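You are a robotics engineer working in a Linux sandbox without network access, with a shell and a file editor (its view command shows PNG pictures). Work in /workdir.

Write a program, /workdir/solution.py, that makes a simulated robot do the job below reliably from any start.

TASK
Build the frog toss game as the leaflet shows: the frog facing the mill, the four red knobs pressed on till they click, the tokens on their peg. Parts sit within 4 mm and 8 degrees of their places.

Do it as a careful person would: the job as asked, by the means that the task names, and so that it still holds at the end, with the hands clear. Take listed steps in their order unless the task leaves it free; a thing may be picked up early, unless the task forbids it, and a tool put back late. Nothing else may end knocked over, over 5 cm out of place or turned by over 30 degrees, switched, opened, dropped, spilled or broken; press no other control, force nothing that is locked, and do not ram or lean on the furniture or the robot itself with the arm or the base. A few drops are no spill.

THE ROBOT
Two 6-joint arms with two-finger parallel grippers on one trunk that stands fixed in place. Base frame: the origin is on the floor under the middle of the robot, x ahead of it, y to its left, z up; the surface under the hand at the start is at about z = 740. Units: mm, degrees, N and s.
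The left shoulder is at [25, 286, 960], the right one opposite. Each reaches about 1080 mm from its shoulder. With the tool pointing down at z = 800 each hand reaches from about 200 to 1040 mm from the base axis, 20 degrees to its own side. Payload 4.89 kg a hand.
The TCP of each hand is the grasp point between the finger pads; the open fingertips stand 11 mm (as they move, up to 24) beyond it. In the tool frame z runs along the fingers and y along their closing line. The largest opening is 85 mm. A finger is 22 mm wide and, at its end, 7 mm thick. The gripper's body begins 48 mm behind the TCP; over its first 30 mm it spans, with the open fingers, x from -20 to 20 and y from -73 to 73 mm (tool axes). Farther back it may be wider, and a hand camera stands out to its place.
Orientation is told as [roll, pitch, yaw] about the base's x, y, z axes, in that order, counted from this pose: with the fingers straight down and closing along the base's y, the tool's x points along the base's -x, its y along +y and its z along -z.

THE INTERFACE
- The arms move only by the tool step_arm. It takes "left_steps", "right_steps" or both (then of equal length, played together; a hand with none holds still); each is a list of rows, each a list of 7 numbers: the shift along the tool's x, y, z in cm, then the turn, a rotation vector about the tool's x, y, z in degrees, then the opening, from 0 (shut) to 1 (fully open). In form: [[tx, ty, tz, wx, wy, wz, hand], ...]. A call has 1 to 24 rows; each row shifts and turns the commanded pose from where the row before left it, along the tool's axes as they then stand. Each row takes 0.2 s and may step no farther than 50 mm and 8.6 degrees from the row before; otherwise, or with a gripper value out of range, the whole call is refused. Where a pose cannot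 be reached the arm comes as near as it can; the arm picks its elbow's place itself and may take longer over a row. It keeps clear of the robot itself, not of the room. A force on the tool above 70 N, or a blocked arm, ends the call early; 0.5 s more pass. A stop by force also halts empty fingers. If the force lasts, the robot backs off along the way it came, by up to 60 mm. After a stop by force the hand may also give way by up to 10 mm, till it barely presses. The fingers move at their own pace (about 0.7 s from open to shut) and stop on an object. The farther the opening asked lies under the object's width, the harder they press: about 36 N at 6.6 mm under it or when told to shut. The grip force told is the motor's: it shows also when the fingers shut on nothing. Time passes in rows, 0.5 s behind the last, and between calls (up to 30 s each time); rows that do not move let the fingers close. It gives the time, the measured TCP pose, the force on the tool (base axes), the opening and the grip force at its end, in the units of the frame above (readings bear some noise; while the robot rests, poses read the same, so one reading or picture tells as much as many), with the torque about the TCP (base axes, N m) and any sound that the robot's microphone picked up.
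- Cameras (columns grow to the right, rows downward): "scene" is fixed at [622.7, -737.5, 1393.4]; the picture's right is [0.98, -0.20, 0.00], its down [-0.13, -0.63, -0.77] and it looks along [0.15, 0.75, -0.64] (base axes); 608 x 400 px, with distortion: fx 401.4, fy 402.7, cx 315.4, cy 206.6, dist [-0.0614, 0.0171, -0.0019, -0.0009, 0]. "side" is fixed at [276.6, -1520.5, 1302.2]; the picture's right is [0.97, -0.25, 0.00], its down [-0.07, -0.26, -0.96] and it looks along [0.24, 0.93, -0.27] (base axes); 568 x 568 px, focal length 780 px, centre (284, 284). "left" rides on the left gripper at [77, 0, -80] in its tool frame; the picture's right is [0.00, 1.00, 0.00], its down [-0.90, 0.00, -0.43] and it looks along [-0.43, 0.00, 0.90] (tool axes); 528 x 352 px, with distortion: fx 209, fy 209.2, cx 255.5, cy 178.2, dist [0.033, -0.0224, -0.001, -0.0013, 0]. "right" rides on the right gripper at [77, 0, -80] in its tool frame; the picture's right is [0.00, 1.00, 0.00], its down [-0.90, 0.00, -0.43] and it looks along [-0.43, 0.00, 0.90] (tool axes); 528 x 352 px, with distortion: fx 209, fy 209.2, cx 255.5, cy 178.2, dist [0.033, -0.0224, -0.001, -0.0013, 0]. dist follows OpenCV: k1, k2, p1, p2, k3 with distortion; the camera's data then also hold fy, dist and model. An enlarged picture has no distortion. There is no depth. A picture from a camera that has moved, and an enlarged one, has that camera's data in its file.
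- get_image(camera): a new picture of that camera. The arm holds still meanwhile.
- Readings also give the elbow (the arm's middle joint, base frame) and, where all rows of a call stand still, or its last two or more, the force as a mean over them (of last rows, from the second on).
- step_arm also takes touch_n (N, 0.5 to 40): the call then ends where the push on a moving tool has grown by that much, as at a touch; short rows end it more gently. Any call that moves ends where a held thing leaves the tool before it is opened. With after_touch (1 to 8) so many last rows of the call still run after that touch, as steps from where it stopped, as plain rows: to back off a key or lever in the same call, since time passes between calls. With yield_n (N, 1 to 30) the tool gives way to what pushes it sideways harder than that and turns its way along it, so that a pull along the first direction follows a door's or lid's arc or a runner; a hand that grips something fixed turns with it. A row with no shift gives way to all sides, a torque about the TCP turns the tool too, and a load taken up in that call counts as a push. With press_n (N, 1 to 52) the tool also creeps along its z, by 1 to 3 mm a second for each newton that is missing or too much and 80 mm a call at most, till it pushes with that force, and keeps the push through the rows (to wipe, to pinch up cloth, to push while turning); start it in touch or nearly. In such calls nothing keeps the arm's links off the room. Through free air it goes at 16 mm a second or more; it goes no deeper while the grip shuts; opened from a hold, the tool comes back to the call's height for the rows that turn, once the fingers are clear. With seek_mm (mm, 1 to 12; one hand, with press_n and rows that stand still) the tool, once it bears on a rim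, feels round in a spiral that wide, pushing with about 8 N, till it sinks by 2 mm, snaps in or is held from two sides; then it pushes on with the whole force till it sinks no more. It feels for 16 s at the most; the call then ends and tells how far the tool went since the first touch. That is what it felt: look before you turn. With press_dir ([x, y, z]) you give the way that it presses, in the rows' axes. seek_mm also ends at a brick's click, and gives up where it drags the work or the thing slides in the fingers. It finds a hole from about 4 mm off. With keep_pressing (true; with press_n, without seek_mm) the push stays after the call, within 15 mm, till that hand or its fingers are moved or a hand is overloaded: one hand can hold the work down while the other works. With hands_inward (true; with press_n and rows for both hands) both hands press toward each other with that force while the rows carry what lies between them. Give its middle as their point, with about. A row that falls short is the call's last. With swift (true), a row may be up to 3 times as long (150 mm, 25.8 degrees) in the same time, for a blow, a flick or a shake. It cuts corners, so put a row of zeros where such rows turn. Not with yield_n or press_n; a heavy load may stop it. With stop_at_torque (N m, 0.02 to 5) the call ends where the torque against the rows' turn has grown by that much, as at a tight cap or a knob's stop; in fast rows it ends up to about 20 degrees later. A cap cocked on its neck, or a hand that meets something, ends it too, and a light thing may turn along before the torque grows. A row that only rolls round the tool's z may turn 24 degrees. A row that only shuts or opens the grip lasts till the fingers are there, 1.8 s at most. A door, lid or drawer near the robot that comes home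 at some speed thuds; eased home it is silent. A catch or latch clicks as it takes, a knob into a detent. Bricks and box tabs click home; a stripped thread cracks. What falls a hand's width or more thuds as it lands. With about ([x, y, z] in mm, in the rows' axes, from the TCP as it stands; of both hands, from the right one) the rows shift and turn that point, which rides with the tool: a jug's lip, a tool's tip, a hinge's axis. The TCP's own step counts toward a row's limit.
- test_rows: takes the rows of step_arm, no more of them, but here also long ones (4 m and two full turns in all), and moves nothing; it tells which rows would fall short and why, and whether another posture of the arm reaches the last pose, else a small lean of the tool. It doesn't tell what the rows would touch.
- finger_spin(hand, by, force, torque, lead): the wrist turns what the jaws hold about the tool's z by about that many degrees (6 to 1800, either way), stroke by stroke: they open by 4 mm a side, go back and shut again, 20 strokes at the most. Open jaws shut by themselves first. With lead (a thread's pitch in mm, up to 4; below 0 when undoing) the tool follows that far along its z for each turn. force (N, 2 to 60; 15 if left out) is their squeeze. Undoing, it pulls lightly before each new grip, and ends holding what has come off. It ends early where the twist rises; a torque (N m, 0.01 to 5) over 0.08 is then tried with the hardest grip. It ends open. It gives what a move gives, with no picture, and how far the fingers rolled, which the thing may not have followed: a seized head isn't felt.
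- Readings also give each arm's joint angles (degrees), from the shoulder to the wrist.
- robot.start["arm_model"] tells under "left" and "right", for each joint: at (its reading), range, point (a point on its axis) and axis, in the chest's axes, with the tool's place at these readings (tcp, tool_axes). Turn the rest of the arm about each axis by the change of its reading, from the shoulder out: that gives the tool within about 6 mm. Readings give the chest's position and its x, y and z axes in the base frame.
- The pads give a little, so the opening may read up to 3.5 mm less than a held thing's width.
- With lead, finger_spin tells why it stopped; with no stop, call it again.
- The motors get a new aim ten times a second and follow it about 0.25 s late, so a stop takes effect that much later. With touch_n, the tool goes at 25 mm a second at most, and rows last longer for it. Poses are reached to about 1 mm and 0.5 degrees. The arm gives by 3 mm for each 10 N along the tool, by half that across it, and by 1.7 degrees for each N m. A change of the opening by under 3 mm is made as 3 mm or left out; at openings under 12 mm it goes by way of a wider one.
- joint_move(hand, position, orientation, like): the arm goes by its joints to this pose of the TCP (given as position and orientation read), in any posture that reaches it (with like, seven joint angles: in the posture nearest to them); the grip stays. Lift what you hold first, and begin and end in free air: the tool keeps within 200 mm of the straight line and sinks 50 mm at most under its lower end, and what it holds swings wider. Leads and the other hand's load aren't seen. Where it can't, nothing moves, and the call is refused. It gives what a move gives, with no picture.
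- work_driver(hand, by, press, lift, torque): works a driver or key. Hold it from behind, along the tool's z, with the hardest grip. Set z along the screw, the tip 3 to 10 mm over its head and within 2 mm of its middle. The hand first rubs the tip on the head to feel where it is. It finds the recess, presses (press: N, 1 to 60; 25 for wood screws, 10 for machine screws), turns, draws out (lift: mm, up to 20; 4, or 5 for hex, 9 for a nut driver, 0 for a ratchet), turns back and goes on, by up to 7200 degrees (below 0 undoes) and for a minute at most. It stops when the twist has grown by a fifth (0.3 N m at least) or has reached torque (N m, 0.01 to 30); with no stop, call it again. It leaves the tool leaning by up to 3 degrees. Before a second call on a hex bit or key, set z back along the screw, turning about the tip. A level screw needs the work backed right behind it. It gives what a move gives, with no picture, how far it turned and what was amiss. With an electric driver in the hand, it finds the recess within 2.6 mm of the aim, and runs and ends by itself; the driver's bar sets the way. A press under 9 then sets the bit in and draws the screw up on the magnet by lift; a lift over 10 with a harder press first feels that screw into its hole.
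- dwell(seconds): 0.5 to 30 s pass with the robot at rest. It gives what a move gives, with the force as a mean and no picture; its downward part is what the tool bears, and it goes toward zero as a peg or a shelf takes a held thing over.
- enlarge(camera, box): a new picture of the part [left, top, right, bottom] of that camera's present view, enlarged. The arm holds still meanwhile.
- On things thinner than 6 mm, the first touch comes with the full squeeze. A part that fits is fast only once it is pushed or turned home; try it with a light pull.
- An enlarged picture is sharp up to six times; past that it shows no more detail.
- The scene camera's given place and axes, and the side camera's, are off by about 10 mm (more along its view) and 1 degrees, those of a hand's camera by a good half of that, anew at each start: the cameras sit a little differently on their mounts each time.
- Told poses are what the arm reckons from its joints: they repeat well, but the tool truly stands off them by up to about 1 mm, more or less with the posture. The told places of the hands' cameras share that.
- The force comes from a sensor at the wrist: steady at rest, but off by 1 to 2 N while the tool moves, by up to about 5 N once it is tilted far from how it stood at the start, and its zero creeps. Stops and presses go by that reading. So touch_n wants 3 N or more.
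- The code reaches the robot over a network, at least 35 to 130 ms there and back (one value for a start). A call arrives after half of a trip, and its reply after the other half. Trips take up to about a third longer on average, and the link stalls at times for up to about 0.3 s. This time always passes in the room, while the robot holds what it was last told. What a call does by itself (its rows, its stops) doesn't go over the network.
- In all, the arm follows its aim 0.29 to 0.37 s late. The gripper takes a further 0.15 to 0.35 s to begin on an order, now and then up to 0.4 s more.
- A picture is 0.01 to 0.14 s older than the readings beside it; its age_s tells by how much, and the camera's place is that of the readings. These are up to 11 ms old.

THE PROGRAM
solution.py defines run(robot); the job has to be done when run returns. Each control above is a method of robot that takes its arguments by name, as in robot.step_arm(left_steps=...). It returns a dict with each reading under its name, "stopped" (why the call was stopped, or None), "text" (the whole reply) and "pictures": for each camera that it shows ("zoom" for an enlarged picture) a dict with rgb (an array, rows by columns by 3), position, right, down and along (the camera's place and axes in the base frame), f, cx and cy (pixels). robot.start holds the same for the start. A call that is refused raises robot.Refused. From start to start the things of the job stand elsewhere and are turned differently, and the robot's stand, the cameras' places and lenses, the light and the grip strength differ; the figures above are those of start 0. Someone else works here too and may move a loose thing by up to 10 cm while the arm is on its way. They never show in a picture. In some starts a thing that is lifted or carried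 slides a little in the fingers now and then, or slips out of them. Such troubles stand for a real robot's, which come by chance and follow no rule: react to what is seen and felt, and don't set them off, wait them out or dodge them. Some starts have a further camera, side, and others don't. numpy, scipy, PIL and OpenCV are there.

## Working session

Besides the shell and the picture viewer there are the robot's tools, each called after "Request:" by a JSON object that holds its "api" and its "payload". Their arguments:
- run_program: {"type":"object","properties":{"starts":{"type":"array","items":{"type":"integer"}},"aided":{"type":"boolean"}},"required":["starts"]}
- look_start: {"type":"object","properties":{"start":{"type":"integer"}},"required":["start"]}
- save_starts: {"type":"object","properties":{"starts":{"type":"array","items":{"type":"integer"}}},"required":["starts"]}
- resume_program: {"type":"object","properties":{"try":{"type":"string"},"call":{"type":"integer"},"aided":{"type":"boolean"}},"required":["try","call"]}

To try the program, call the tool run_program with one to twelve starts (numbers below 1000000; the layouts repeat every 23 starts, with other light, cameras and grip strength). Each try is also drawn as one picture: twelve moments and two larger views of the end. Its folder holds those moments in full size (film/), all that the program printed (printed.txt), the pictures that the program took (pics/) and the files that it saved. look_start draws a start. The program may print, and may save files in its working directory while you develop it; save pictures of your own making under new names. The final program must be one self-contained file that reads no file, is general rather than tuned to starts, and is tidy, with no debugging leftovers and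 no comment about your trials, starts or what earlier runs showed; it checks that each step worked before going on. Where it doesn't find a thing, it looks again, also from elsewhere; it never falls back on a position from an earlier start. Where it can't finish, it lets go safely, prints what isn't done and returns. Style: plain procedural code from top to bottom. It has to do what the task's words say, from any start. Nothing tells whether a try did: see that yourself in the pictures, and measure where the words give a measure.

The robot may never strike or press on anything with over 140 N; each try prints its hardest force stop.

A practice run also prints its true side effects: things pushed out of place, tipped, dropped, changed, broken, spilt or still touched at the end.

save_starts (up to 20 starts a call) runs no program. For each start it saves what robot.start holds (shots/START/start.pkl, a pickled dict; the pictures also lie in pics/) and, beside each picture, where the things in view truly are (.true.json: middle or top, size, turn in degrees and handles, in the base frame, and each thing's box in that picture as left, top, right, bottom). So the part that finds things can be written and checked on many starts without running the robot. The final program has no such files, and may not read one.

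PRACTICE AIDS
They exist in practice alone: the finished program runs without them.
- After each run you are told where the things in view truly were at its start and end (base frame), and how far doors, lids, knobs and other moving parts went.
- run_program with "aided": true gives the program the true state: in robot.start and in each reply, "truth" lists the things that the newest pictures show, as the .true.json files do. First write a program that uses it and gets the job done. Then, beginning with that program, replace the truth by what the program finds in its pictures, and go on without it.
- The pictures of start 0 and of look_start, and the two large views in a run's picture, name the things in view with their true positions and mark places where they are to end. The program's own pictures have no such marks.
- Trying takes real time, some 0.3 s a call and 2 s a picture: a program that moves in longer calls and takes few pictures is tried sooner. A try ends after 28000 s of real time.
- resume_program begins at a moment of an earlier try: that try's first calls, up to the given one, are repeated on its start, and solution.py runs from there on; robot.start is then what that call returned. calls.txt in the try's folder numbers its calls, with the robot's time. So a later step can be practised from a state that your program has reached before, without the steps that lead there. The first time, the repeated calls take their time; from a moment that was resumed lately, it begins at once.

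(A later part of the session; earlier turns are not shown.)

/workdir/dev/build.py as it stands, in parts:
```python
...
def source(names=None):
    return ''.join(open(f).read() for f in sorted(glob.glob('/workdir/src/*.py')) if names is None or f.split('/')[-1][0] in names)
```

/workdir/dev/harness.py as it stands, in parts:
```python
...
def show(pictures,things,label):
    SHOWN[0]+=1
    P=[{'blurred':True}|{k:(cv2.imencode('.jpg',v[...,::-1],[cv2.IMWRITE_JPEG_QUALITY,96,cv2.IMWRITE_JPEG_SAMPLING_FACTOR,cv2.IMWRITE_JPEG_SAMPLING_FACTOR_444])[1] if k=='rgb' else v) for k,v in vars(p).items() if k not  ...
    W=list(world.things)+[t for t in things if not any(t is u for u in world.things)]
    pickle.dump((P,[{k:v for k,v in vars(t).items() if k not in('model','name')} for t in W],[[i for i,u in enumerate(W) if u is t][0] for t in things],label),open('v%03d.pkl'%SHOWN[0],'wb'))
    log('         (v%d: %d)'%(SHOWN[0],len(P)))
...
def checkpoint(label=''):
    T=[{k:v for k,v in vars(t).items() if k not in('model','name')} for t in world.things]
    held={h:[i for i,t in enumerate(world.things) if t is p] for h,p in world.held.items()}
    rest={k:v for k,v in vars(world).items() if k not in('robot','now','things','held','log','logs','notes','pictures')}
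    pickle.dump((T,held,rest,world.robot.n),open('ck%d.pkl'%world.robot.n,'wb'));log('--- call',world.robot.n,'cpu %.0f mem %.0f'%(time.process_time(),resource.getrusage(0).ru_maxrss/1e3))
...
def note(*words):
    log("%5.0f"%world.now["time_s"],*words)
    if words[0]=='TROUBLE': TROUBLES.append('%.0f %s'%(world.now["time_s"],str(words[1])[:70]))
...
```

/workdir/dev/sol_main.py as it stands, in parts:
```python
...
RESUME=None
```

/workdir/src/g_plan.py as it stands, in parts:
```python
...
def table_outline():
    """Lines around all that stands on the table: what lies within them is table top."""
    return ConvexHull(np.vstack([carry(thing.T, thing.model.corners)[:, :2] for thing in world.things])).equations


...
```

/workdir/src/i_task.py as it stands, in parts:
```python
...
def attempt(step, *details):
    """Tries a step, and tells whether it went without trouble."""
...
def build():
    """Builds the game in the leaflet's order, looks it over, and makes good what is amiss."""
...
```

```bash
cd /workdir; cat src/h_act.py
```

```text
# ---------------------------------------------------------------- moving

PARKED = {hand: pose((430, 560, 1080) * MIRROR[hand], np.diag([-1, 1, -1])) for hand in HANDS}


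def lose(part, why):
    """Gives up what was known of a part's place; it will be looked for around there."""
    world.things.remove(part)
    world.doubts.append(middle_of(part))
    world.held = {hand: None if held is part else held for hand, held in world.held.items()}
    raise Trouble(f"the {part.kind} {why}")


def move(hand, path, **options):
    stopped = follow(hand, path, **options)
    carry_along()
    world.snaps += "snap" in str(world.now.get("heard"))
    for holder, part in world.held.items():
        if part and ("left the tool" in str(stopped) or finger_gap(holder) < 1.5):
            note("lost at", tool(holder)[:3, 3], stopped, finger_gap(holder), "since taken %.0f s" % (world.now["time_s"] - world.taken))
            lose(part, "has slipped out of the fingers")
    return stopped


def go(hand, T, **options):
    return move(hand, sweep(hand, tool(hand), T), **options)


def lower(hand, T, step, force=4):
    """Goes straight to a pose, so many mm a row, till something is touched. Tells whether it was."""
    count = int(norm(T[:3, 3] - tool(hand)[:3, 3]) / step + 1)
    return bool(move(hand, pose(np.linspace(world.aim[hand][:3, 3], T[:3, 3], count + 1)[1:], T[:3, :3]), touch_n=force))


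def rise(hand, height):
    """Goes up by so much, drawing in toward the shoulder if the arm needs that."""
    inward = unit((SHOULDER * MIRROR[hand] - tool(hand)[:3, 3]) * (1, 1, 0))
    goals = shifted(tool(hand), Z * height + np.outer((0, 8, 20), inward))
    go(hand, goals[(posture(hand, goals).spare > 0).argmax()])


def travel(hand, goal):
    path = route(hand, goal)
    if path is None and not world.held[OTHER[hand]] and route(OTHER[hand], PARKED[OTHER[hand]]) is not None:
        park(OTHER[hand])
        path = route(hand, goal)
    path = meddle(hand, path)  # dev
    if path is None:
        world.failed.append(goal)
        raise Trouble(f"the {hand} arm finds no clear way")
    stopped = move(hand, path)
    if stopped:
        world.doubts.append(tool(hand)[:3, 3])
        raise Trouble(f"the {hand} arm was stopped on its way: {stopped}")


def park(hand):
    if not world.held[hand] and norm(tool(hand)[:3, 3] - PARKED[hand][:3, 3]) > 10:
        travel(hand, PARKED[hand])


# ---------------------------------------------------------------- looking

def preview(hand, T):
    """What is known of the picture that a hand's camera would take from a tool pose."""
    balls = zip(arm_balls(hand, T, finger_gap(hand)), arm_balls(OTHER[hand], tool(OTHER[hand]), finger_gap(OTHER[hand])))
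    return SimpleNamespace(eye=T @ world.mount[hand], f=LENS.f, centre=LENS.centre, rgb=np.empty(LENS.size[::-1]),
                           balls=[np.concatenate(part) for part in balls])


def look_at(hand, points, detail=2.6):
    """Pictures by a hand's camera that cover some points with about so many pixels to the mm."""
    view = preview(hand, tool(hand))
    pixels = project(view, points)
    low, high = (pixels.min(0) - 10).clip(0, LENS.size - 10), (pixels.max(0) + 10).clip(10, LENS.size)
    zoom = np.clip(detail * norm(points.mean(0) - view.eye[:3, 3]) / LENS.f, 1, 5)
    tiles = np.ceil((high - low) / LENS.size * zoom - 0.1).astype(int).clip(1)
    size = (high - low) / tiles
    return [enlarge(hand, low + (tile + 0.5) * size, min((LENS.size / size).min(), 6)) for tile in grid(*map(range, tiles))]


def look_with_both(part, base):
    """Pictures by both cameras of a part and of what it goes onto."""
    near = np.vstack([dots_of(part), dots_of(part) - Z * 20])
    if part.model.radius > 70:
        return [picture for hand in HANDS for picture in look_at(hand, np.vstack([near, dots_of(base)]))]
    return [picture for hand in HANDS for picture in look_at(hand, near) + look_at(hand, dots_of(base), 1.2)]


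def insight(thing, picture):
    """How firmly the edges that a picture can show pin a thing down: an information matrix for its shift and turn."""
    points, stretches = outline(thing, picture)
    back = picture.eye[:3, 3] - points
    across = np.cross(unit(back), stretches)
    slopes = unit(across) * (200 / (norm(back) + 100))[:, None]
    rows = np.c_[slopes, np.cross(points - middle_of(thing), slopes) / thing.model.radius]
    return rows.T * norm(across) @ rows / thing.model.radius


def clear_stations(hand, tools):
    """Which tool poses a hand can take with room to spare."""
    clear = posture(hand, tools).spare > 5
    clear[clear] = arm_room(hand, tools[clear], finger_gap(hand), world.things, 30) > 22
    clear[clear] = arms_apart(hand, tools[clear], finger_gap(hand)) > 40
    return clear


def watch(hand, things, pictures=()):
    """Takes a hand's camera to where it adds the most to what some pictures show of things."""
    thing = things[0]
    choices = grid(np.arange(0, 360, 20), (20, 38, 54, 68), np.array([150, 210, 290, 380]) + thing.model.radius, (0, -90, 90, 180))
    tools = np.array([station(middle_of(thing), *choice) for choice in choices])
    effort, nearest = choices[:, 2] + abs(choices[:, 3]) / 4 - posture(hand, tools).spare.clip(0, 30), {}
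    for k in sorted(np.flatnonzero(clear_stations(hand, tools)), key=effort.__getitem__):
        nearest.setdefault(tuple(choices[k, :2]), tools[k])
    known = [0.02 * np.eye(6) + sum(insight(thing, picture) for picture in pictures) for thing in things]

    def doubt(T):
        return sum(np.trace(inv(before + insight(thing, preview(hand, T)))) for thing, before in zip(things, known))

    for T in sorted(nearest.values(), key=doubt)[:8]:
        if route(hand, T) is not None:
            return travel(hand, T)
    note("no place to watch from")


SURVEY = [(880, 100, 0, 45, 560), (680, 440, 80, 35, 430), (620, 230, 140, 20, 330), (890, 150, 0, 15, 380),
          (830, 150, -75, 35, 430), (670, 40, -135, 30, 480), (620, 330, 0, 20, 290), (560, 110, -15, 28, 330)]


def stations_around(hand, place):
    """Tool poses from which a hand's camera sees a place from different sides."""
    stations = []
    for azimuth in np.array([-150, -75, 0, 75]) * MIRROR[hand][1] + world.chance.uniform(-25, 25):
        tools = np.array([station(place, azimuth, *choice) for choice in grid((30, 18, 45), (300, 380), (0, -90, 90))])
        stations += list(tools[clear_stations(hand, tools)][:1])
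    return stations


def survey(near=None):
    """Pictures from stations of the free hands: of what is near a place, or of the whole table, each time a little differently."""
    pictures = []
    for hand in [hand for hand in HANDS if not world.held[hand]]:
        park(OTHER[hand])
        side, choices = MIRROR[hand][1], SURVEY + world.chance.normal(0, (30, 40, 20, 3, 0), (len(SURVEY), 5)) * bool(world.things)
        stations = [station(np.array([x, side * y, TABLE]), side * azimuth, *rest) for x, y, azimuth, *rest in choices]
        for goal in stations if near is None else stations_around(hand, np.array([*near[:2], TRAY])):
            if arm_room(hand, goal, 85, world.things, 30) > 22 and route(hand, goal) is not None:
                travel(hand, goal)
                pictures += [enlarge(hand, middle, 2.8) for middle in grid((100, 260, 420), (62, 165))]
    return pictures


# ---------------------------------------------------------------- taking and putting down

def widest_opening(hand, T, width):
    """The opening, at most 24 mm more than a part's width, that leaves the fingers the most room at a pose."""
    openings = np.minimum(width + np.array([4.5, 6, 8, 12, 15, 19, 24]), 85)
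    gaps = [arm_room(hand, np.array([T, shifted(T, Z * 14)]), opening, world.things).min() for opening in openings]
    return openings[np.argmax(gaps + np.minimum(openings - width, 12) / 8)]


def headroom(part, T):
    """How far a tool has to rise from a pose to be clear of a part."""
    return max(dots_of(part)[:, 2].max() - T[2, 3], 0) + 45


def pinch(hand, grasp, width, back):
    """Comes in to a grasp, feeling its way, and shuts the fingers. If they hold nothing of the width, it opens and goes back."""
    lower(hand, grasp, 4, 5)
    if norm(tool(hand)[:3, 3] - grasp[:3, 3]) < 2.5:
        set_fingers(hand, 0)
    note("shut gap %.1f of %.1f" % (finger_gap(hand), width), delta(grasp, tool(hand)), world.now[hand + "_wrist_force"])
    if -4 < finger_gap(hand) - width < 1.5 and world.opening[hand] == 0:
        return True
    world.failed.append(grasp)
    set_fingers(hand, widest_opening(hand, grasp, max(width, finger_gap(hand))))
    go(hand, back)
    return False


def hover(hand, part, grasp):
    """Looks at a part from over a grasp and, if need be, from elsewhere. Gives the grasp for where the part is seen."""
    before, pictures = part.T, []
    over = shifted(grasp, Z * headroom(part, grasp))
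    for last in (False, True):
        travel(hand, over)
        pictures += look_at(hand, dots_of(part))
        starts = [shifted(turned_about(before, Z * yaw, middle_of(part)), (x, y, 0))
                  for x, y, yaw in [(0, 0, 0), *grid((-3, 3), (-3, 3), (-8, 8))]]
        found = best_fit([part], [RESTING], pictures, starts, (3, 2), 0.7)[0]
        note("hover", part.kind, hand, "found %.2f" % found, delta(before, part.T, part), "open", world.opening[hand])
        show(pictures, [part], "hover")
        if found > 0.58 or last and found > 0.45:
            return part.T @ inv(before) @ grasp
        part.T = before
        if not last:
            watch(hand, [part], pictures)
            pictures += look_at(hand, dots_of(part))
    world.mistakes.append(middle_of(part))
    lose(part, "is not where it was")


def take(plan):
    """Looks at a part from close by, grips it and lifts it."""
    hand, part, grasp = plan.hand, plan.part, plan.source @ plan.grip
    park(OTHER[hand])
    world.opening[hand] = widest_opening(hand, grasp, plan.width)
    grasp = hover(hand, part, grasp)
    go(hand, shifted(grasp, Z * (headroom(part, grasp) - 20)))
    if not pinch(hand, grasp, plan.width, shifted(grasp, Z * headroom(part, grasp))):
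        world.mistakes += [middle_of(part)] * 2 * int(part.merit < 1)
        lose(part, "could not be gripped")
    part.grip, part.width = shifted(inv(plan.grip), (inv(tool(hand)) @ grasp)[:3, 3] * (1, 0, 1)), plan.width
    world.held[hand], part.tries = part, 0
    world.taken = world.now["time_s"]  # dev
    rise(hand, 45)


def let_go(hand):
    part = world.held[hand]
    set_fingers(hand, widest_opening(hand, tool(hand), part.width))
    world.held[hand] = None
    rise(hand, headroom(part, tool(hand)))


def put_down(hand, T):
    """Sets the held part down at a pose."""
    part = world.held[hand]
    travel(hand, shifted(T, Z * 25) @ inv(part.grip))
    lower(hand, shifted(T, -Z * 3) @ inv(part.grip), 1.5)
    note("put down", delta(T, part.T))
    part.T = T
    let_go(hand)


def put_away(hand):
    """Sets the held part down wherever its grip allows: so that it rests, or failing that just as it hangs."""
    part = world.held[hand]
    T = easiest(hand, *stopovers(part))
    if T is None:
        hanging = spun(180, Y) @ part.grip @ pose(part.model.middle)
        hanging = pose(axes=hanging[:3, :3]) @ pose(-part.model.middle)
        T = easiest(hand, lying_clear(part, shifted(hanging, np.outer(np.array([0, 8]) - carry(hanging, part.model.corners)[:, 2].min(), Z))))
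    if T is None:
        raise Trouble(f"there is no place to put the {part.kind} down")
    put_down(hand, T)


def see_in_hand(hand, pictures, *others):
    """Fits the held part, which may have slid or swung between the fingers, and other things that stand. Tells what is found."""
    part, T = world.held[hand], tool(hand)
    between_pads = point(T, Z * (fingertip(part.width) - 8))
    starts = [turned_about(part.T, T[:3, 1] * pitch, between_pads) for pitch in (0, -5, 5, -12, 12, -22, 22)]
    spreads = [(T[:3, :3], (1.5, 0.4, 1.5, 0.7, 4, 0.7))] + [STANDING] * len(others)
    things, before = [part, *others], [part.T] + [other.T for other in others]
    found = best_fit(things, spreads, pictures, starts, (6, 3, 1.5), 0.6)
    note("look", found.round(2), *[delta(T0, t.T, t, T if t is part else None) for t, T0 in zip(things, before)])
    show(pictures, things, "over")
    for thing, T0, share in zip(things, before, found):
        if share < 0.35:
            thing.T = T0
    part.grip = inv(T) @ part.T
    carry_along()
    return found


def hand_over(plan):
    """Passes the held part to the other hand."""
    giver, taker, part, back = plan.hand, OTHER[plan.hand], plan.part, pose(-Z * 60)
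    travel(giver, plan.target @ inv(part.grip))
    world.opening[taker] = plan.second_width + 16
    travel(taker, part.T @ plan.second @ back)
    if see_in_hand(giver, [picture for hand in HANDS for picture in look_at(hand, dots_of(part), 2)])[0] < 0.35:
        raise Trouble(f"the {part.kind} is not seen in the fingers")
    grasp = part.T @ plan.second
    go(taker, grasp @ pose(-Z * 30))
    if not pinch(taker, grasp, plan.second_width, grasp @ back):
        raise Trouble(f"the {part.kind} could not be taken over")
    opened = part.width + 16
    part.grip, part.width = shifted(inv(plan.second), (inv(tool(taker)) @ grasp)[:3, 3] * (1, 0, 1)), plan.second_width
    world.held = {giver: None, taker: part}
    set_fingers(giver, opened)
    go(giver, tool(giver) @ back)
    park(giver)


# ---------------------------------------------------------------- setting a part in its place

DEPTHS = {"long divider": 42, "short divider": 42, "deck": 23, "knob": 11, "frog": 12, "back board": 11, "post": 11, "mill": 9,
          "bridge": 11, "token": 30}
PLAY = dict.fromkeys(DEPTHS, 2.5) | {"knob": 5.5, "token": 8}


def measure(hand, base):
    """Looks how the held part sits in the fingers and where its base stands."""
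    part = world.held[hand]
    found = see_in_hand(hand, look_with_both(part, base), base)
    if found[1] < 0.35:
        world.doubts.append(middle_of(base))
    if found.min() < 0.35:
        raise Trouble(f"the {(part, base)[found.argmin()].kind} is not seen where it should be")


def foot_offset(part, T):
    """How far the foot of a part lies from where it would at another pose: sideways at the most, and upward at the most."""
    foot = part.model.corners[part.model.corners[:, 2] < part.model.low[2] + 2.1]
    foot = np.array([-37 * X, 37 * X]) if part.kind == "mill" else np.zeros((1, 3)) if part.kind in ("knob", "token") else foot
    offsets = carry(part.T, foot) - carry(T, foot)
    return norm(offsets[:, :2]).max(), offsets[:, 2].max()


def sits(part, T):
    """Whether a part is in the place of a pose. A knob stands a little high till it is pressed."""
    aside, above = foot_offset(part, T)
    leaning = 0 if part.kind == "mill" else angle(part.T[:3, 2], T[:3, 2])
    return aside < 2.5 and -3 < above < (5 if part.kind == "knob" else 2.5) and leaning < 7


def line_up(hand, T):
    """Brings the held part to a pose. The arm's steps are coarse, so it comes up to it anew till it is close."""
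    part = world.held[hand]
    goal = T @ inv(part.grip)
    go(hand, goal)
    for count in range(8):
        if norm((part.T - T)[:2, 3]) < 0.2 + 0.03 * count:
            break
        move(hand, [shifted(goal, (2, 2, 2)), goal])


def set_in(hand, seat):
    """Lowers the held part into its place, with the other hand's camera looking on."""
    part = world.held[hand]
    base, depth = base_of(part.kind), DEPTHS[part.kind]
    if part.kind == "token":
        depth -= 7 * len(placed("token"))

    def above(height):
        return shifted(base.T @ seat, Z * height)

    def tool_above(height):
        return above(height) @ inv(part.grip)

    travel(hand, tool_above(depth + 14))
    views = []
    for attempt in range(6):
        if attempt % 2 == 0:
            watch(OTHER[hand], [part, base], [preview(hand, tool(hand)), *views])
            views.append(preview(OTHER[hand], tool(OTHER[hand])))
            measure(hand, base)
        for _ in range(3):
            heights = np.array([tool_above(depth + 5), tool_above(PLAY[part.kind] - 1)])
            if posture(hand, heights).spare.min() < -1 or arm_room(hand, heights, part.width, obstacles(part)).min() < -1:
                raise Trouble(f"the {part.kind} sits askew in the fingers")
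            go(hand, tool_above(depth + 5))
            before = inv(base.T) @ part.T
            measure(hand, base)
            if foot_offset(part, base.T @ before)[0] < 0.6:
                break
        line_up(hand, above(depth + 2))
        touched = lower(hand, tool_above(depth - 5), 1)
        note("entry", attempt, touched, delta(above(depth), part.T), world.now[hand + "_wrist_force"])
        if not touched and part.model.radius > 70:
            measure(hand, base)
            touched = foot_offset(part, above(depth - 5))[1] > 2.5
        if touched and attempt and part.kind not in DIVIDERS:
            move(hand, [tool(hand)], press_n=10, seek_mm=2, press_dir=(-tool(hand)[2, :3]).tolist())
            note("seek", delta(above(depth), part.T), remarks()[:150])
            touched = part.T[2, 3] > above(depth - 3)[2, 3]
        if not touched:
            lower(hand, shifted(world.aim[hand], Z * (above(-1)[2, 3] - part.T[2, 3])), 1.5, 6)
            measure(hand, base)
            note("foot", np.round(foot_offset(part, above(0)), 1), world.now[hand + "_wrist_force"])
            if foot_offset(part, above(0))[1] < PLAY[part.kind]:
                return let_go(hand)
        rise(hand, max(depth + 6 + above(0)[2, 3] - part.T[2, 3], 6))
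    world.failed.append(tool_above(0))
    raise Trouble(f"the {part.kind} does not go in")


def see_seated(part, seat):
    """Looks at a part in its place, and gives the pose that it should have there. The mill may have spun on its axle."""
    base = base_of(part.kind)
    part.T = base.T @ seat
    starts = part.T @ spun(np.array([0, -15, 15, -30, 30, 45] if part.kind == "mill" else [0]), X)
    pictures = look_with_both(part, base)
    found = best_fit([part, base], [(np.eye(3), (1, 1, 3, 3, 3, 3)), STANDING], pictures, starts, (3,), 0.7)[0]
    note("SET", part.kind, "%.2f" % found, delta(base.T @ seat, part.T, part, base.T), np.round(foot_offset(part, base.T @ seat), 1))
    show(pictures, [part, base], "set")
    if found < 0.35 or not sits(part, base.T @ seat):
        lose(part, "does not sit in its place")
    return base.T @ seat


def confirm(part, seat):
    """Counts a part that was let go as set if it is seen in its place. A knob still has to click, the mill to stand square."""
    T = see_seated(part, seat)
    part.placed, part.seat = True, seat
    part.finished = part.kind != "knob" and (part.kind != "mill" or angle(part.T[:3, 2], T[:3, 2]) < 5)
    carry_along()


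def press(knob):
    """Presses a knob on with the shut fingertips till it clicks, or is seen to be right down."""
    top, choices = point(knob.T, Z * 25), []
    for hand in HANDS:
        leaning = turn(np.cross(unit((top - SHOULDER * MIRROR[hand]) * (1, 1, 0)), Z) * np.array([[0], [10], [20]]))
        tools = pose(top, (leaning[:, None] @ (ANY_TURN @ spun(180, Y))[:, :3, :3]).reshape(-1, 3, 3)) @ pose(-Z * fingertip(0))
        spare = np.minimum(posture(hand, shifted(tools, Z * 50)).spare, 10 * arm_room(hand, tools, 0, obstacles(knob)))
        efforts = angle(tools[:, :3, 2], -Z) + norm(turn_of(tools[:, :3, :3] @ tool(hand)[:3, :3].T)) / 30 - spare.clip(None, 30)
        choices.append((efforts.min() + norm(tool(hand)[:3, 3] - top) / 50, hand, tools[efforts.argmin()]))
    _, hand, goal = min(choices, key=lambda choice: choice[0])
    world.opening[hand], snaps = 0, world.snaps
    travel(hand, shifted(goal, Z * 40))
    go(hand, shifted(goal, Z * 12))
    lower(hand, shifted(goal, -Z * 3), 2)
    note("knob touch", hand, delta(goal, tool(hand)))
    for force in (20, 35, 52):
        move(hand, [tool(hand)] * 4, press_n=force, press_dir=(-tool(hand)[2, :3]).tolist())
        if world.snaps > snaps:
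            break
    note("pressed", force, world.snaps - snaps, delta(goal, tool(hand)))
    rise(hand, 70)
    knob.finished = world.snaps > snaps
    if not knob.finished:
        set_fingers(hand, 50)
        watch(OTHER[hand], [knob], [preview(hand, tool(hand))])
        knob.finished = foot_offset(knob, see_seated(knob, knob.seat))[1] < 0.9
        carry_along()


def square(mill):
    """Pinches the seated mill over the edges of all four paddles, which turns it square, and lets go again."""
    grip = grips("mill")
    grip = only(grip, (grip.width < 30) & (point(grip.T, Z * fingertip(27))[:, 2] < -16) & (grip.T[:, 2, 2] < -0.8))
    poses = mill.T @ HALF_TURN
    costs = np.array([hold_costs(hand, grip, poses, obstacles(mill), slack=16) + grip.cost for hand in HANDS])
    side, row, k = np.unravel_index(costs.argmin(), costs.shape)
    hand, grasp = HANDS[side], poses[row] @ grip.T[k]
    if costs.min() < np.inf:
        world.opening[hand] = 44
        travel(hand, shifted(grasp, Z * 50))
        watch(OTHER[hand], [mill], [preview(hand, tool(hand))])
        grasp = see_seated(mill, mill.seat) @ HALF_TURN[row] @ grip.T[k]
        if pinch(hand, grasp, grip.width[k], shifted(grasp, Z * 60)):
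            set_fingers(hand, 44)
            rise(hand, 60)
        confirm(mill, mill.seat)
    mill.tries += 1
    mill.finished |= mill.tries > 3
```

```bash
cd /workdir; cat src/i_task.py dev/harness.py dev/build.py dev/log.sh dev/off.py
```

```text
# ---------------------------------------------------------------- the job

def attempt(step, *details):
    """Tries a step, and tells whether it went without trouble."""
    try:
        step(*details)
    except (Trouble, world.robot.Refused) as trouble:
        note("TROUBLE", trouble)
        return False
    return True


def holders():
    return [hand for hand in HANDS if world.held[hand]]


def back_off():
    """Lifts each hand that is close to something."""
    for hand in HANDS:
        if path_room(hand, tool(hand)[None])[0] < 10:
            rise(hand, 50)


def get_bearings():
    """Looks over the table, checks the cameras on what they show, and finds the things."""
    pictures = survey()
    calibrate(pictures)
    take_stock(pictures)


def adopt(kind):
    """Counts parts as set that are seen to sit in their places already."""
    for part in sorted(loose(kind), key=lambda part: middle_of(part)[2]):
        T = min(seat_poses(kind), key=lambda T: norm(carry(T, part.model.dots) - dots_of(part)).sum())
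        if sits(part, T) and part not in world.held.values():
            part.placed, part.seat, part.finished = True, inv(base_of(kind).T) @ T, kind not in ("knob", "mill")
            note("adopted", kind)


def look_around(kind):
    """Looks anew wherever something is in doubt, and all over the table if no part of a kind is left to be set."""
    while world.doubts:
        take_stock(survey(world.doubts.pop()))
    adopt(kind)
    for _ in range(3):
        if missing(kind) and not loose(kind):
            take_stock(survey())
            adopt(kind)


def carry_out(plan):
    part = plan.part
    note("PLAN", part.kind, plan.hand, plan.way, "" if plan.way == "seat" else "to %s t%.0f" % (plan.target[:3, 3].round(), angle(plan.target[:3, 2], Z)), "cost %.1f width %.0f tilts %.0f %.0f" % (plan.cost, plan.width, angle((plan.source @ plan.grip)[:3, 2], -Z), angle((plan.target @ plan.grip)[:3, 2], -Z)), middle_of(part).round())
    take(plan)
    if plan.way == "aside":
        put_down(plan.hand, plan.target)
    elif plan.way == "across":
        hand_over(plan)


def deliver(hand):
    """Brings the held part to the seat that suits its grip best. If none does, or it has failed twice, puts it down."""
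    part, snaps = world.held[hand], world.snaps
    play = Z * (PLAY[part.kind] - 1.5)
    part.tries += 1
    T = easiest(hand, shifted(seat_poses(part.kind), play)) if part.tries < 3 else None
    if T is None:
        return put_away(hand)
    seat = inv(base_of(part.kind).T) @ shifted(T, -play)
    set_in(hand, seat)
    confirm(part, seat)
    part.finished |= part.kind == "knob" and world.snaps > snaps


def advance(kind):
    """Does one step toward setting all parts of a kind."""
    checkpoint(kind)
    unfinished = [part for part in placed(kind) if not part.finished]
    if holders():
        hand = holders()[0]
        deliver(hand) if world.held[hand].kind == kind else put_away(hand)
    elif unfinished:
        press(unfinished[0]) if kind == "knob" else square(unfinished[0])
    else:
        plan = plan_step(kind)
        if plan is None:
            world.mistakes.append(middle_of(loose(kind)[0]))
            lose(loose(kind)[0], "lies where no hand can take it")
        carry_out(plan)


def set_all(kind):
    for _ in range(14 + 6 * COUNTS[kind]):
        attempt(look_around, kind)
        if not (loose(kind) or any(not part.finished for part in placed(kind))):
            break
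        if not attempt(advance, kind):
            attempt(back_off)


def make_room():
    """Moves parts aside that the growing game would shut in."""
    for part in hemmed_in():
        plan = plan_aside(part)
        if plan:
            carry_out(plan)


def inspect():
    take_stock(survey(middle_of(all_of("cabinet")[0])))


def build():
    """Builds the game in the leaflet's order, looks it over, and makes good what is amiss."""
    for _ in range(3):
        if any(map(missing, COUNTS)):
            attempt(get_bearings)
    if not all_of("cabinet"):
        return
    if not RESUME:  # dev
     world.table = table_outline()
     if not attempt(make_room):
        attempt(back_off)
    for _ in range(2):
        for kind in SEATS:
            if ready(kind):
                set_all(kind)
        attempt(inspect)
        if all(map(done, SEATS)):
            break


def let_go_safely(hand):
    """Empties a hand: onto a free spot or, failing that, onto whatever is under it."""
    if not attempt(put_away, hand) and world.held[hand]:
        lower(hand, shifted(tool(hand), Z * (TABLE - dots_of(world.held[hand])[:, 2].min())), 3)
        let_go(hand)


def run(robot):
    vars(world).update(robot=robot, now=robot.start, things=[], doubts=[], failed=[], mistakes=[], snaps=0,
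                       chance=np.random.default_rng(0), held=dict.fromkeys(HANDS),
                       opening=dict.fromkeys(HANDS, 85.0), mount=dict.fromkeys(HANDS, CAMERA))
    world.aim = {hand: tool(hand) for hand in HANDS}
    view = robot.start["pictures"]["left"]
    vars(LENS).update(f=view["f"], centre=np.array([view["cx"], view["cy"]]), size=np.array(view["rgb"].shape[1::-1]))
    begin(robot)  # dev
    build()
    for hand in holders():
        attempt(let_go_safely, hand)
    for hand in HANDS:
        attempt(park, hand)
    undone = [kind for kind in SEATS if not done(kind)]
    print("Not done: " + ", ".join(undone) if undone else "The game is built.")
    finish()  # dev
# dev helpers, executed in the program's namespace
import pickle,os,time,resource,sys
np.set_printoptions(suppress=True,precision=2,linewidth=200)
def delta(A,B,thing=None,frame=None):
    c=thing.model.middle if thing else np.zeros(3);R=np.eye(3) if frame is None else frame[:3,:3]
    return '[%5.2f %5.2f %5.2f |%5.2f %5.2f %5.2f]'%(*((point(B,c)-point(A,c))@R),*(turn_of(B[:3,:3]@A[:3,:3].T)@R))
SHOWN=[0]
def show(pictures,things,label):
    SHOWN[0]+=1
    P=[{'blurred':True}|{k:(cv2.imencode('.jpg',v[...,::-1],[cv2.IMWRITE_JPEG_QUALITY,96,cv2.IMWRITE_JPEG_SAMPLING_FACTOR,cv2.IMWRITE_JPEG_SAMPLING_FACTOR_444])[1] if k=='rgb' else v) for k,v in vars(p).items() if k not in('soft','masks')} for p in pictures]
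    W=list(world.things)+[t for t in things if not any(t is u for u in world.things)]
    pickle.dump((P,[{k:v for k,v in vars(t).items() if k not in('model','name')} for t in W],[[i for i,u in enumerate(W) if u is t][0] for t in things],label),open('v%03d.pkl'%SHOWN[0],'wb'))
    log('         (v%d: %d)'%(SHOWN[0],len(P)))
class Counted:
    def __init__(s,robot,n=0): s.r=robot;s.n=n;s.start=robot.start;s.Refused=robot.Refused
    def __getattr__(s,k):
        def f(**a):
            s.n+=1;r=getattr(s.r,k)(**a)
            for l in r['text'].split('\n'):
                if 'sound' in l.lower() or 'heard' in l.lower(): log('   SOUND',s.n,l)
            return r
        return f
def checkpoint(label=''):
    T=[{k:v for k,v in vars(t).items() if k not in('model','name')} for t in world.things]
    held={h:[i for i,t in enumerate(world.things) if t is p] for h,p in world.held.items()}
    rest={k:v for k,v in vars(world).items() if k not in('robot','now','things','held','log','logs','notes','pictures')}
    pickle.dump((T,held,rest,world.robot.n),open('ck%d.pkl'%world.robot.n,'wb'));log('--- call',world.robot.n,'cpu %.0f mem %.0f'%(time.process_time(),resource.getrusage(0).ru_maxrss/1e3))
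def restore(robot,f):
    T,held,rest,n=pickle.load(open('/workdir/runs/'+f,'rb'));vars(world).update(rest);world.things=[]
    for d in T:
        t=new_thing(d['kind'],d['T']);vars(t).update(d);world.things.append(t)
    world.held={h:world.things[i[0]] if i else None for h,i in held.items()};world.robot=Counted(robot,n);world.now=robot.start;pass
    for k,v in dict(mistakes=[],snaps=0).items(): vars(world).setdefault(k,v)
    for t in world.things:
        if hasattr(t,'clicked'): t.finished=t.placed and (t.kind!='knob' or t.clicked)
    if not hasattr(world,'aim'): world.aim={h:tool(h) for h in HANDS}
def remarks():
    return ' / '.join(l for l in world.now['text'].split('\n') if not l.startswith(('left_','right_','chest','time_s','left joints','right joints')))

def note(*words):
    log("%5.0f"%world.now["time_s"],*words)
    if words[0]=='TROUBLE': TROUBLES.append('%.0f %s'%(world.now["time_s"],str(words[1])[:70]))
TROUBLES=[];LOG=[None];RESUME=None
def log(*words):
    print(*words,file=LOG[0] or sys.stdout,flush=True)
def finish():
    print('calls',world.robot.n,'cpu %.0f mem %.0f'%(time.process_time(),resource.getrusage(0).ru_maxrss/1e3),len(TROUBLES),'troubles:','; '.join(TROUBLES[:8]))
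def meddle(hand,path): return path
def begin(robot):
    world.robot=Counted(robot);LOG[0]=open('log.txt','w')
    if RESUME: restore(robot,RESUME)
import sys,glob
def source(names=None):
    return ''.join(open(f).read() for f in sorted(glob.glob('/workdir/src/*.py')) if names is None or f.split('/')[-1][0] in names)
#!/bin/bash
# log.sh [run prefix] : compact log
d=$(ls -d /workdir/runs/$1* | tail -1); echo $d; sed -z 's/\n *(v\([0-9]*\): [0-9]*)/ v\1/g' $(ls $d/log.txt $d/printed.txt 2>/dev/null | head -1) | sed 's/  */ /g; s/\([ [|-]\)0\./\1./g' | cut -c1-${2:-170}
"""offline helper: restore a checkpoint without a robot"""
import sys,glob;sys.path.insert(0,'/workdir/dev')
from common import *
import build;exec(build.source());exec(open('/workdir/dev/harness.py').read())
def setpose(h,T,gap=None):
    world.now[h+'_position']=T[:3,3].copy();world.now[h+'_orientation']=Rotation.from_matrix(T[:3,:3]*(-1,1,-1)).as_euler('xyz',degrees=True)
    if gap is not None: world.now[h+'_finger_gap']=gap
    world.aim[h]=T
def ck(f):
    R=SimpleNamespace(start={'time_s':0.,'left_finger_gap':85.,'right_finger_gap':85.},Refused=Exception)
    restore(R,f)
    for h in HANDS: setpose(h,world.aim[h],world.opening[h])
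def look(run,n):
    P,W,idx,label=pickle.load(open(glob.glob('/workdir/runs/%s*/v%03d.pkl'%(run,n))[0],'rb'))
    world.things=[]
    for d in W:
        t=new_thing(d['kind'],d['T']);vars(t).update(d);world.things.append(t)
    pics=[]
    for d in P:
        p=SimpleNamespace(**d);p.rgb=np.ascontiguousarray(cv2.imdecode(p.rgb,1)[...,::-1]);p.rgb=p.rgb if hasattr(p,'blurred') else cv2.GaussianBlur(p.rgb,(0,0),.7);p.masks={};pics.append(p)
    return pics,[world.things[i] for i in idx],label
def plan_picture(pics,height=TABLE+8,sc=3):
    acc=np.median([np.where((m:=np.max([plan_view(p,np.ones(p.rgb.shape[:2],np.uint8),height) for p in g],0))[...,None]>0,np.max([plan_view(p,p.rgb,height) for p in g],0),np.nan) for g in stations_of(pics)][:1],0)
    return acc
def crops(pics,at,n=6,size=200,things=()):
    out=[]
    for p in best_pictures(pics,np.array(at,float),n):
        im=overlay(globals(),p,list(things),1.);u=project(p,np.array(at,float)).astype(int)+size
        out.append(np.pad(im,((size,size),(size,size),(0,0)))[u[1]-size//2:u[1]+size//2,u[0]-size//2:u[0]+size//2])
    return out
```

```bash
cd /workdir; python - <<'E'
import re
p='src/i_task.py';s=open(p).read()
s=s.replace('''    if not RESUME:  # dev
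     world.table = table_outline()
     if not attempt(make_room):
        attempt(back_off)
''','''    world.table = table_outline()
    if not attempt(make_room):
        attempt(back_off)
''')
s=s.replace('''    """Moves parts aside that the growing game would shut in."""
''','''    """Moves parts aside that the growing game would shut in."""
    if RESUME: return  # dev
''')
open(p,'w').write(s)
E
cat > dev/final.py <<'E'
"""writes the self-contained program"""
import sys,ast;sys.path.insert(0,'/workdir/dev');import build
out=[l for l in build.source().split('\n') if not (l.strip().startswith(('note(','show(','checkpoint(')) or l.rstrip().endswith('# dev'))]
s='\n'.join(out).replace('except (Trouble, world.robot.Refused) as trouble:','except (Trouble, world.robot.Refused):')
ast.parse(s);open(sys.argv[1] if len(sys.argv)>1 else '/workdir/solution.py','w').write(s);print(len(out),'lines')
E
python dev/final.py /tmp/final.py; python -m pyflakes /tmp/final.py 2>&1 | head; grep -n "note(\|show(\|delta(\|RESUME\|meddle" /tmp/final.py | head; cat dev/sol_main.py; df -h /workdir | tail -1; du -sh runs
```

```text
2021 lines
python3.13: No module named pyflakes
import sys; sys.path.insert(0,'/workdir/dev')
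import build as B_; exec(compile(B_.source(),'program','exec')); exec(open('/workdir/dev/harness.py').read())
RESUME=None
/dev/vda        252G  6.3G   75G   8% /
3.8G	runs
```

Request:
{"api": "run_program", "payload": {"starts": [70,71,72,73]}}

```text
start 70: the program ran to its end; ended at 1216 s after 1037 calls; force stops 0; side effects: none; picture: runs/022_start70/film.png
truly, at the start (base frame, mm): green game cabinet middle [721.0, 148.0, 776.0], turned -87.0 degrees; long divider middle [970.0, 317.0, 767.0], turned -80.0 degrees; short divider middle [927.0, 309.0, 767.0], turned -80.0 degrees; cream game deck middle [741.0, 481.0, 763.0], turned -71.0 degrees; green back board middle [929.0, -191.0, 790.0], turned -91.0 degrees; brass frog middle [891.0, 46.0, 767.0], turned -175.0 degrees; black mill post middle [940.0, 161.0, 762.0], turned -153.0 degrees; blue bridge middle [1003.0, 37.0, 768.0], turned 165.0 degrees; black mill post middle [828.0, -366.0, 762.0], turned -7.0 degrees; blue bridge middle [771.0, -390.0, 768.0], turned -94.0 degrees; red paddle mill middle [874.0, -246.0, 770.0], turned 70.0 degrees; brass token middle [668.0, -111.0, 769.0], turned -91.0 degrees; brass token middle [667.0, -186.0, 769.0], turned -91.0 degrees; brass token middle [665.0, -261.0, 769.0], turned -91.0 degrees; red corner knob middle [607.0, -337.0, 749.0], turned -162.0 degrees; red corner knob middle [785.0, -118.0, 765.0], turned -90.0 degrees
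truly, at the end (base frame, mm): green game cabinet middle [720.0, 146.0, 776.0], turned -88.0 degrees; long divider middle [720.0, 146.0, 767.0], turned 92.0 degrees; short divider middle [720.0, 146.0, 767.0], turned -178.0 degrees; cream game deck middle [719.0, 146.0, 813.0], turned 92.0 degrees; green back board middle [631.0, 143.0, 836.0], turned 92.0 degrees; brass frog middle [682.0, 145.0, 835.0], turned 91.0 degrees; black mill post middle [742.0, 184.0, 813.0], turned 93.0 degrees; blue bridge middle [723.0, 227.0, 819.0], turned 92.0 degrees; black mill post middle [744.0, 110.0, 813.0], turned 92.0 degrees; blue bridge middle [728.0, 66.0, 819.0], turned 92.0 degrees; red paddle mill middle [743.0, 148.0, 828.0], turned -88.0 degrees; brass token middle [794.0, 149.0, 809.0], turned -120.0 degrees; brass token middle [795.0, 148.0, 816.0], turned -120.0 degrees; brass token middle [795.0, 148.0, 823.0], turned -89.0 degrees; red corner knob middle [626.0, 253.0, 815.0], turned 29.0 degrees; red corner knob middle [806.0, 259.0, 815.0], turned -142.0 degrees
The game is built.
calls 1037 cpu 165 mem 640 0 troubles:

start 71: the program ran to its end; ended at 2158 s after 1989 calls; force stops 0; side effects: sapo token1 on the floor; picture: runs/022_start71/film.png
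truly, at the start (base frame, mm): green game cabinet middle [796.0, 177.0, 776.0], turned 7.0 degrees; long divider middle [953.0, 435.0, 767.0], turned -84.0 degrees; short divider middle [909.0, 430.0, 767.0], turned -84.0 degrees; cream game deck middle [751.0, 481.0, 763.0], turned 97.0 degrees; green back board middle [935.0, -155.0, 790.0], turned -90.0 degrees; brass frog middle [847.0, 11.0, 767.0], turned -41.0 degrees; black mill post middle [1067.0, -105.0, 762.0], turned 42.0 degrees; blue bridge middle [968.0, -7.0, 747.0], turned -43.0 degrees; black mill post middle [866.0, -324.0, 762.0], turned -43.0 degrees; blue bridge middle [735.0, 22.0, 768.0], turned -7.0 degrees; red paddle mill middle [812.0, -310.0, 762.0], turned 108.0 degrees; brass token middle [673.0, -80.0, 769.0], turned -90.0 degrees; brass token middle [673.0, -155.0, 769.0], turned -90.0 degrees; brass token middle [673.0, -230.0, 769.0], turned -90.0 degrees; red corner knob middle [901.0, -217.0, 765.0], turned -57.0 degrees; red corner knob middle [736.0, -355.0, 749.0], turned -51.0 degrees
truly, at the end (base frame, mm): 
Not done: token
calls 1989 cpu 327 mem 635 3 troubles: 726 the frog has slipped out of the fingers; 1191 the mill has slipped out of the fingers; 1536 the token has slipped out of the fingers

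start 72: the program ran to its end; ended at 1444 s after 1327 calls; force stops 0; side effects: none; picture: runs/022_start72/film.png
truly, at the start (base frame, mm): green game cabinet middle [685.0, 114.0, 776.0], turned 86.0 degrees; long divider middle [948.0, 342.0, 767.0], turned -72.0 degrees; short divider middle [907.0, 328.0, 767.0], turned -72.0 degrees; cream game deck middle [674.0, 411.0, 763.0], turned 90.0 degrees; green back board middle [835.0, -255.0, 790.0], turned -90.0 degrees; brass frog middle [855.0, -2.0, 767.0], turned 107.0 degrees; black mill post middle [529.0, 4.0, 762.0], turned -36.0 degrees; blue bridge middle [514.0, -95.0, 768.0], turned 97.0 degrees; black mill post middle [767.0, -50.0, 762.0], turned 129.0 degrees; blue bridge middle [819.0, -82.0, 768.0], turned 65.0 degrees; red paddle mill middle [812.0, -414.0, 757.0], turned 94.0 degrees; brass token middle [573.0, -180.0, 769.0], turned -90.0 degrees; brass token middle [573.0, -255.0, 769.0], turned -90.0 degrees; brass token middle [573.0, -330.0, 769.0], turned -90.0 degrees; red corner knob middle [766.0, -257.0, 764.0], turned -152.0 degrees; red corner knob middle [750.0, -430.0, 753.0], turned -40.0 degrees
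truly, at the end (base frame, mm): green game cabinet middle [684.0, 113.0, 776.0], turned 86.0 degrees; long divider middle [684.0, 113.0, 767.0], turned 86.0 degrees; short divider middle [684.0, 113.0, 767.0], turned 176.0 degrees; cream game deck middle [684.0, 113.0, 813.0], turned -94.0 degrees; green back board middle [771.0, 108.0, 836.0], turned -94.0 degrees; brass frog middle [721.0, 110.0, 835.0], turned -94.0 degrees; black mill post middle [657.0, 78.0, 813.0], turned -93.0 degrees; blue bridge middle [683.0, 193.0, 819.0], turned -94.0 degrees; black mill post middle [662.0, 151.0, 813.0], turned 85.0 degrees; blue bridge middle [673.0, 34.0, 819.0], turned 86.0 degrees; red paddle mill middle [660.0, 115.0, 828.0], turned 86.0 degrees; brass token middle [609.0, 117.0, 809.0], turned -169.0 degrees; brass token middle [609.0, 118.0, 816.0], turned 27.0 degrees; brass token middle [608.0, 118.0, 823.0], turned -49.0 degrees; red corner knob middle [781.0, 217.0, 815.0], turned 26.0 degrees; red corner knob middle [587.0, 9.0, 815.0], turned 147.0 degrees
The game is built.
calls 1327 cpu 190 mem 470 4 troubles: 433 the knob is not where it was; 605 the frog is not where it was; 896 the post sits askew in the fingers; 942 the post is not where it was

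start 73: the program ran to its end; ended at 1193 s after 1183 calls; force stops 0; side effects: none; picture: runs/022_start73/film.png
truly, at the start (base frame, mm): green game cabinet middle [669.0, 139.0, 776.0], turned -161.0 degrees; long divider middle [866.0, 388.0, 767.0], turned -93.0 degrees; short divider middle [822.0, 390.0, 767.0], turned -93.0 degrees; cream game deck middle [643.0, 410.0, 763.0], turned 5.0 degrees; green back board middle [835.0, -155.0, 790.0], turned -90.0 degrees; brass frog middle [795.0, -370.0, 767.0], turned 96.0 degrees; black mill post middle [902.0, 177.0, 762.0], turned -40.0 degrees; blue bridge middle [520.0, -155.0, 768.0], turned -92.0 degrees; black mill post middle [908.0, -37.0, 762.0], turned -159.0 degrees; blue bridge middle [947.0, -217.0, 768.0], turned -167.0 degrees; red paddle mill middle [663.0, -335.0, 754.0], turned 24.0 degrees; brass token middle [573.0, -80.0, 769.0], turned -90.0 degrees; brass token middle [573.0, -155.0, 769.0], turned -90.0 degrees; brass token middle [573.0, -230.0, 769.0], turned -90.0 degrees; red corner knob middle [755.0, -270.0, 765.0], turned -46.0 degrees; red corner knob middle [578.0, -302.0, 753.0], turned 70.0 degrees
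truly, at the end (base frame, mm): green game cabinet middle [666.0, 142.0, 776.0], turned -161.0 degrees; long divider middle [666.0, 142.0, 767.0], turned -161.0 degrees; short divider middle [667.0, 142.0, 767.0], turned -71.0 degrees; cream game deck middle [666.0, 142.0, 813.0], turned -161.0 degrees; green back board middle [694.0, 59.0, 836.0], turned -161.0 degrees; brass frog middle [678.0, 107.0, 835.0], turned -161.0 degrees; black mill post middle [693.0, 177.0, 813.0], turned -163.0 degrees; blue bridge middle [740.0, 173.0, 819.0], turned -161.0 degrees; black mill post middle [623.0, 153.0, 813.0], turned -160.0 degrees; blue bridge middle [588.0, 122.0, 819.0], turned -161.0 degrees; red paddle mill middle [658.0, 164.0, 828.0], turned 19.0 degrees; brass token middle [642.0, 213.0, 816.0], turned -69.0 degrees; brass token middle [642.0, 213.0, 809.0], turned 18.0 degrees; brass token middle [641.0, 213.0, 823.0], turned -103.0 degrees; red corner knob middle [799.0, 92.0, 815.0], turned 148.0 degrees; red corner knob middle [591.0, 22.0, 815.0], turned 132.0 degrees
The game is built.
calls 1183 cpu 151 mem 467 0 troubles:
```

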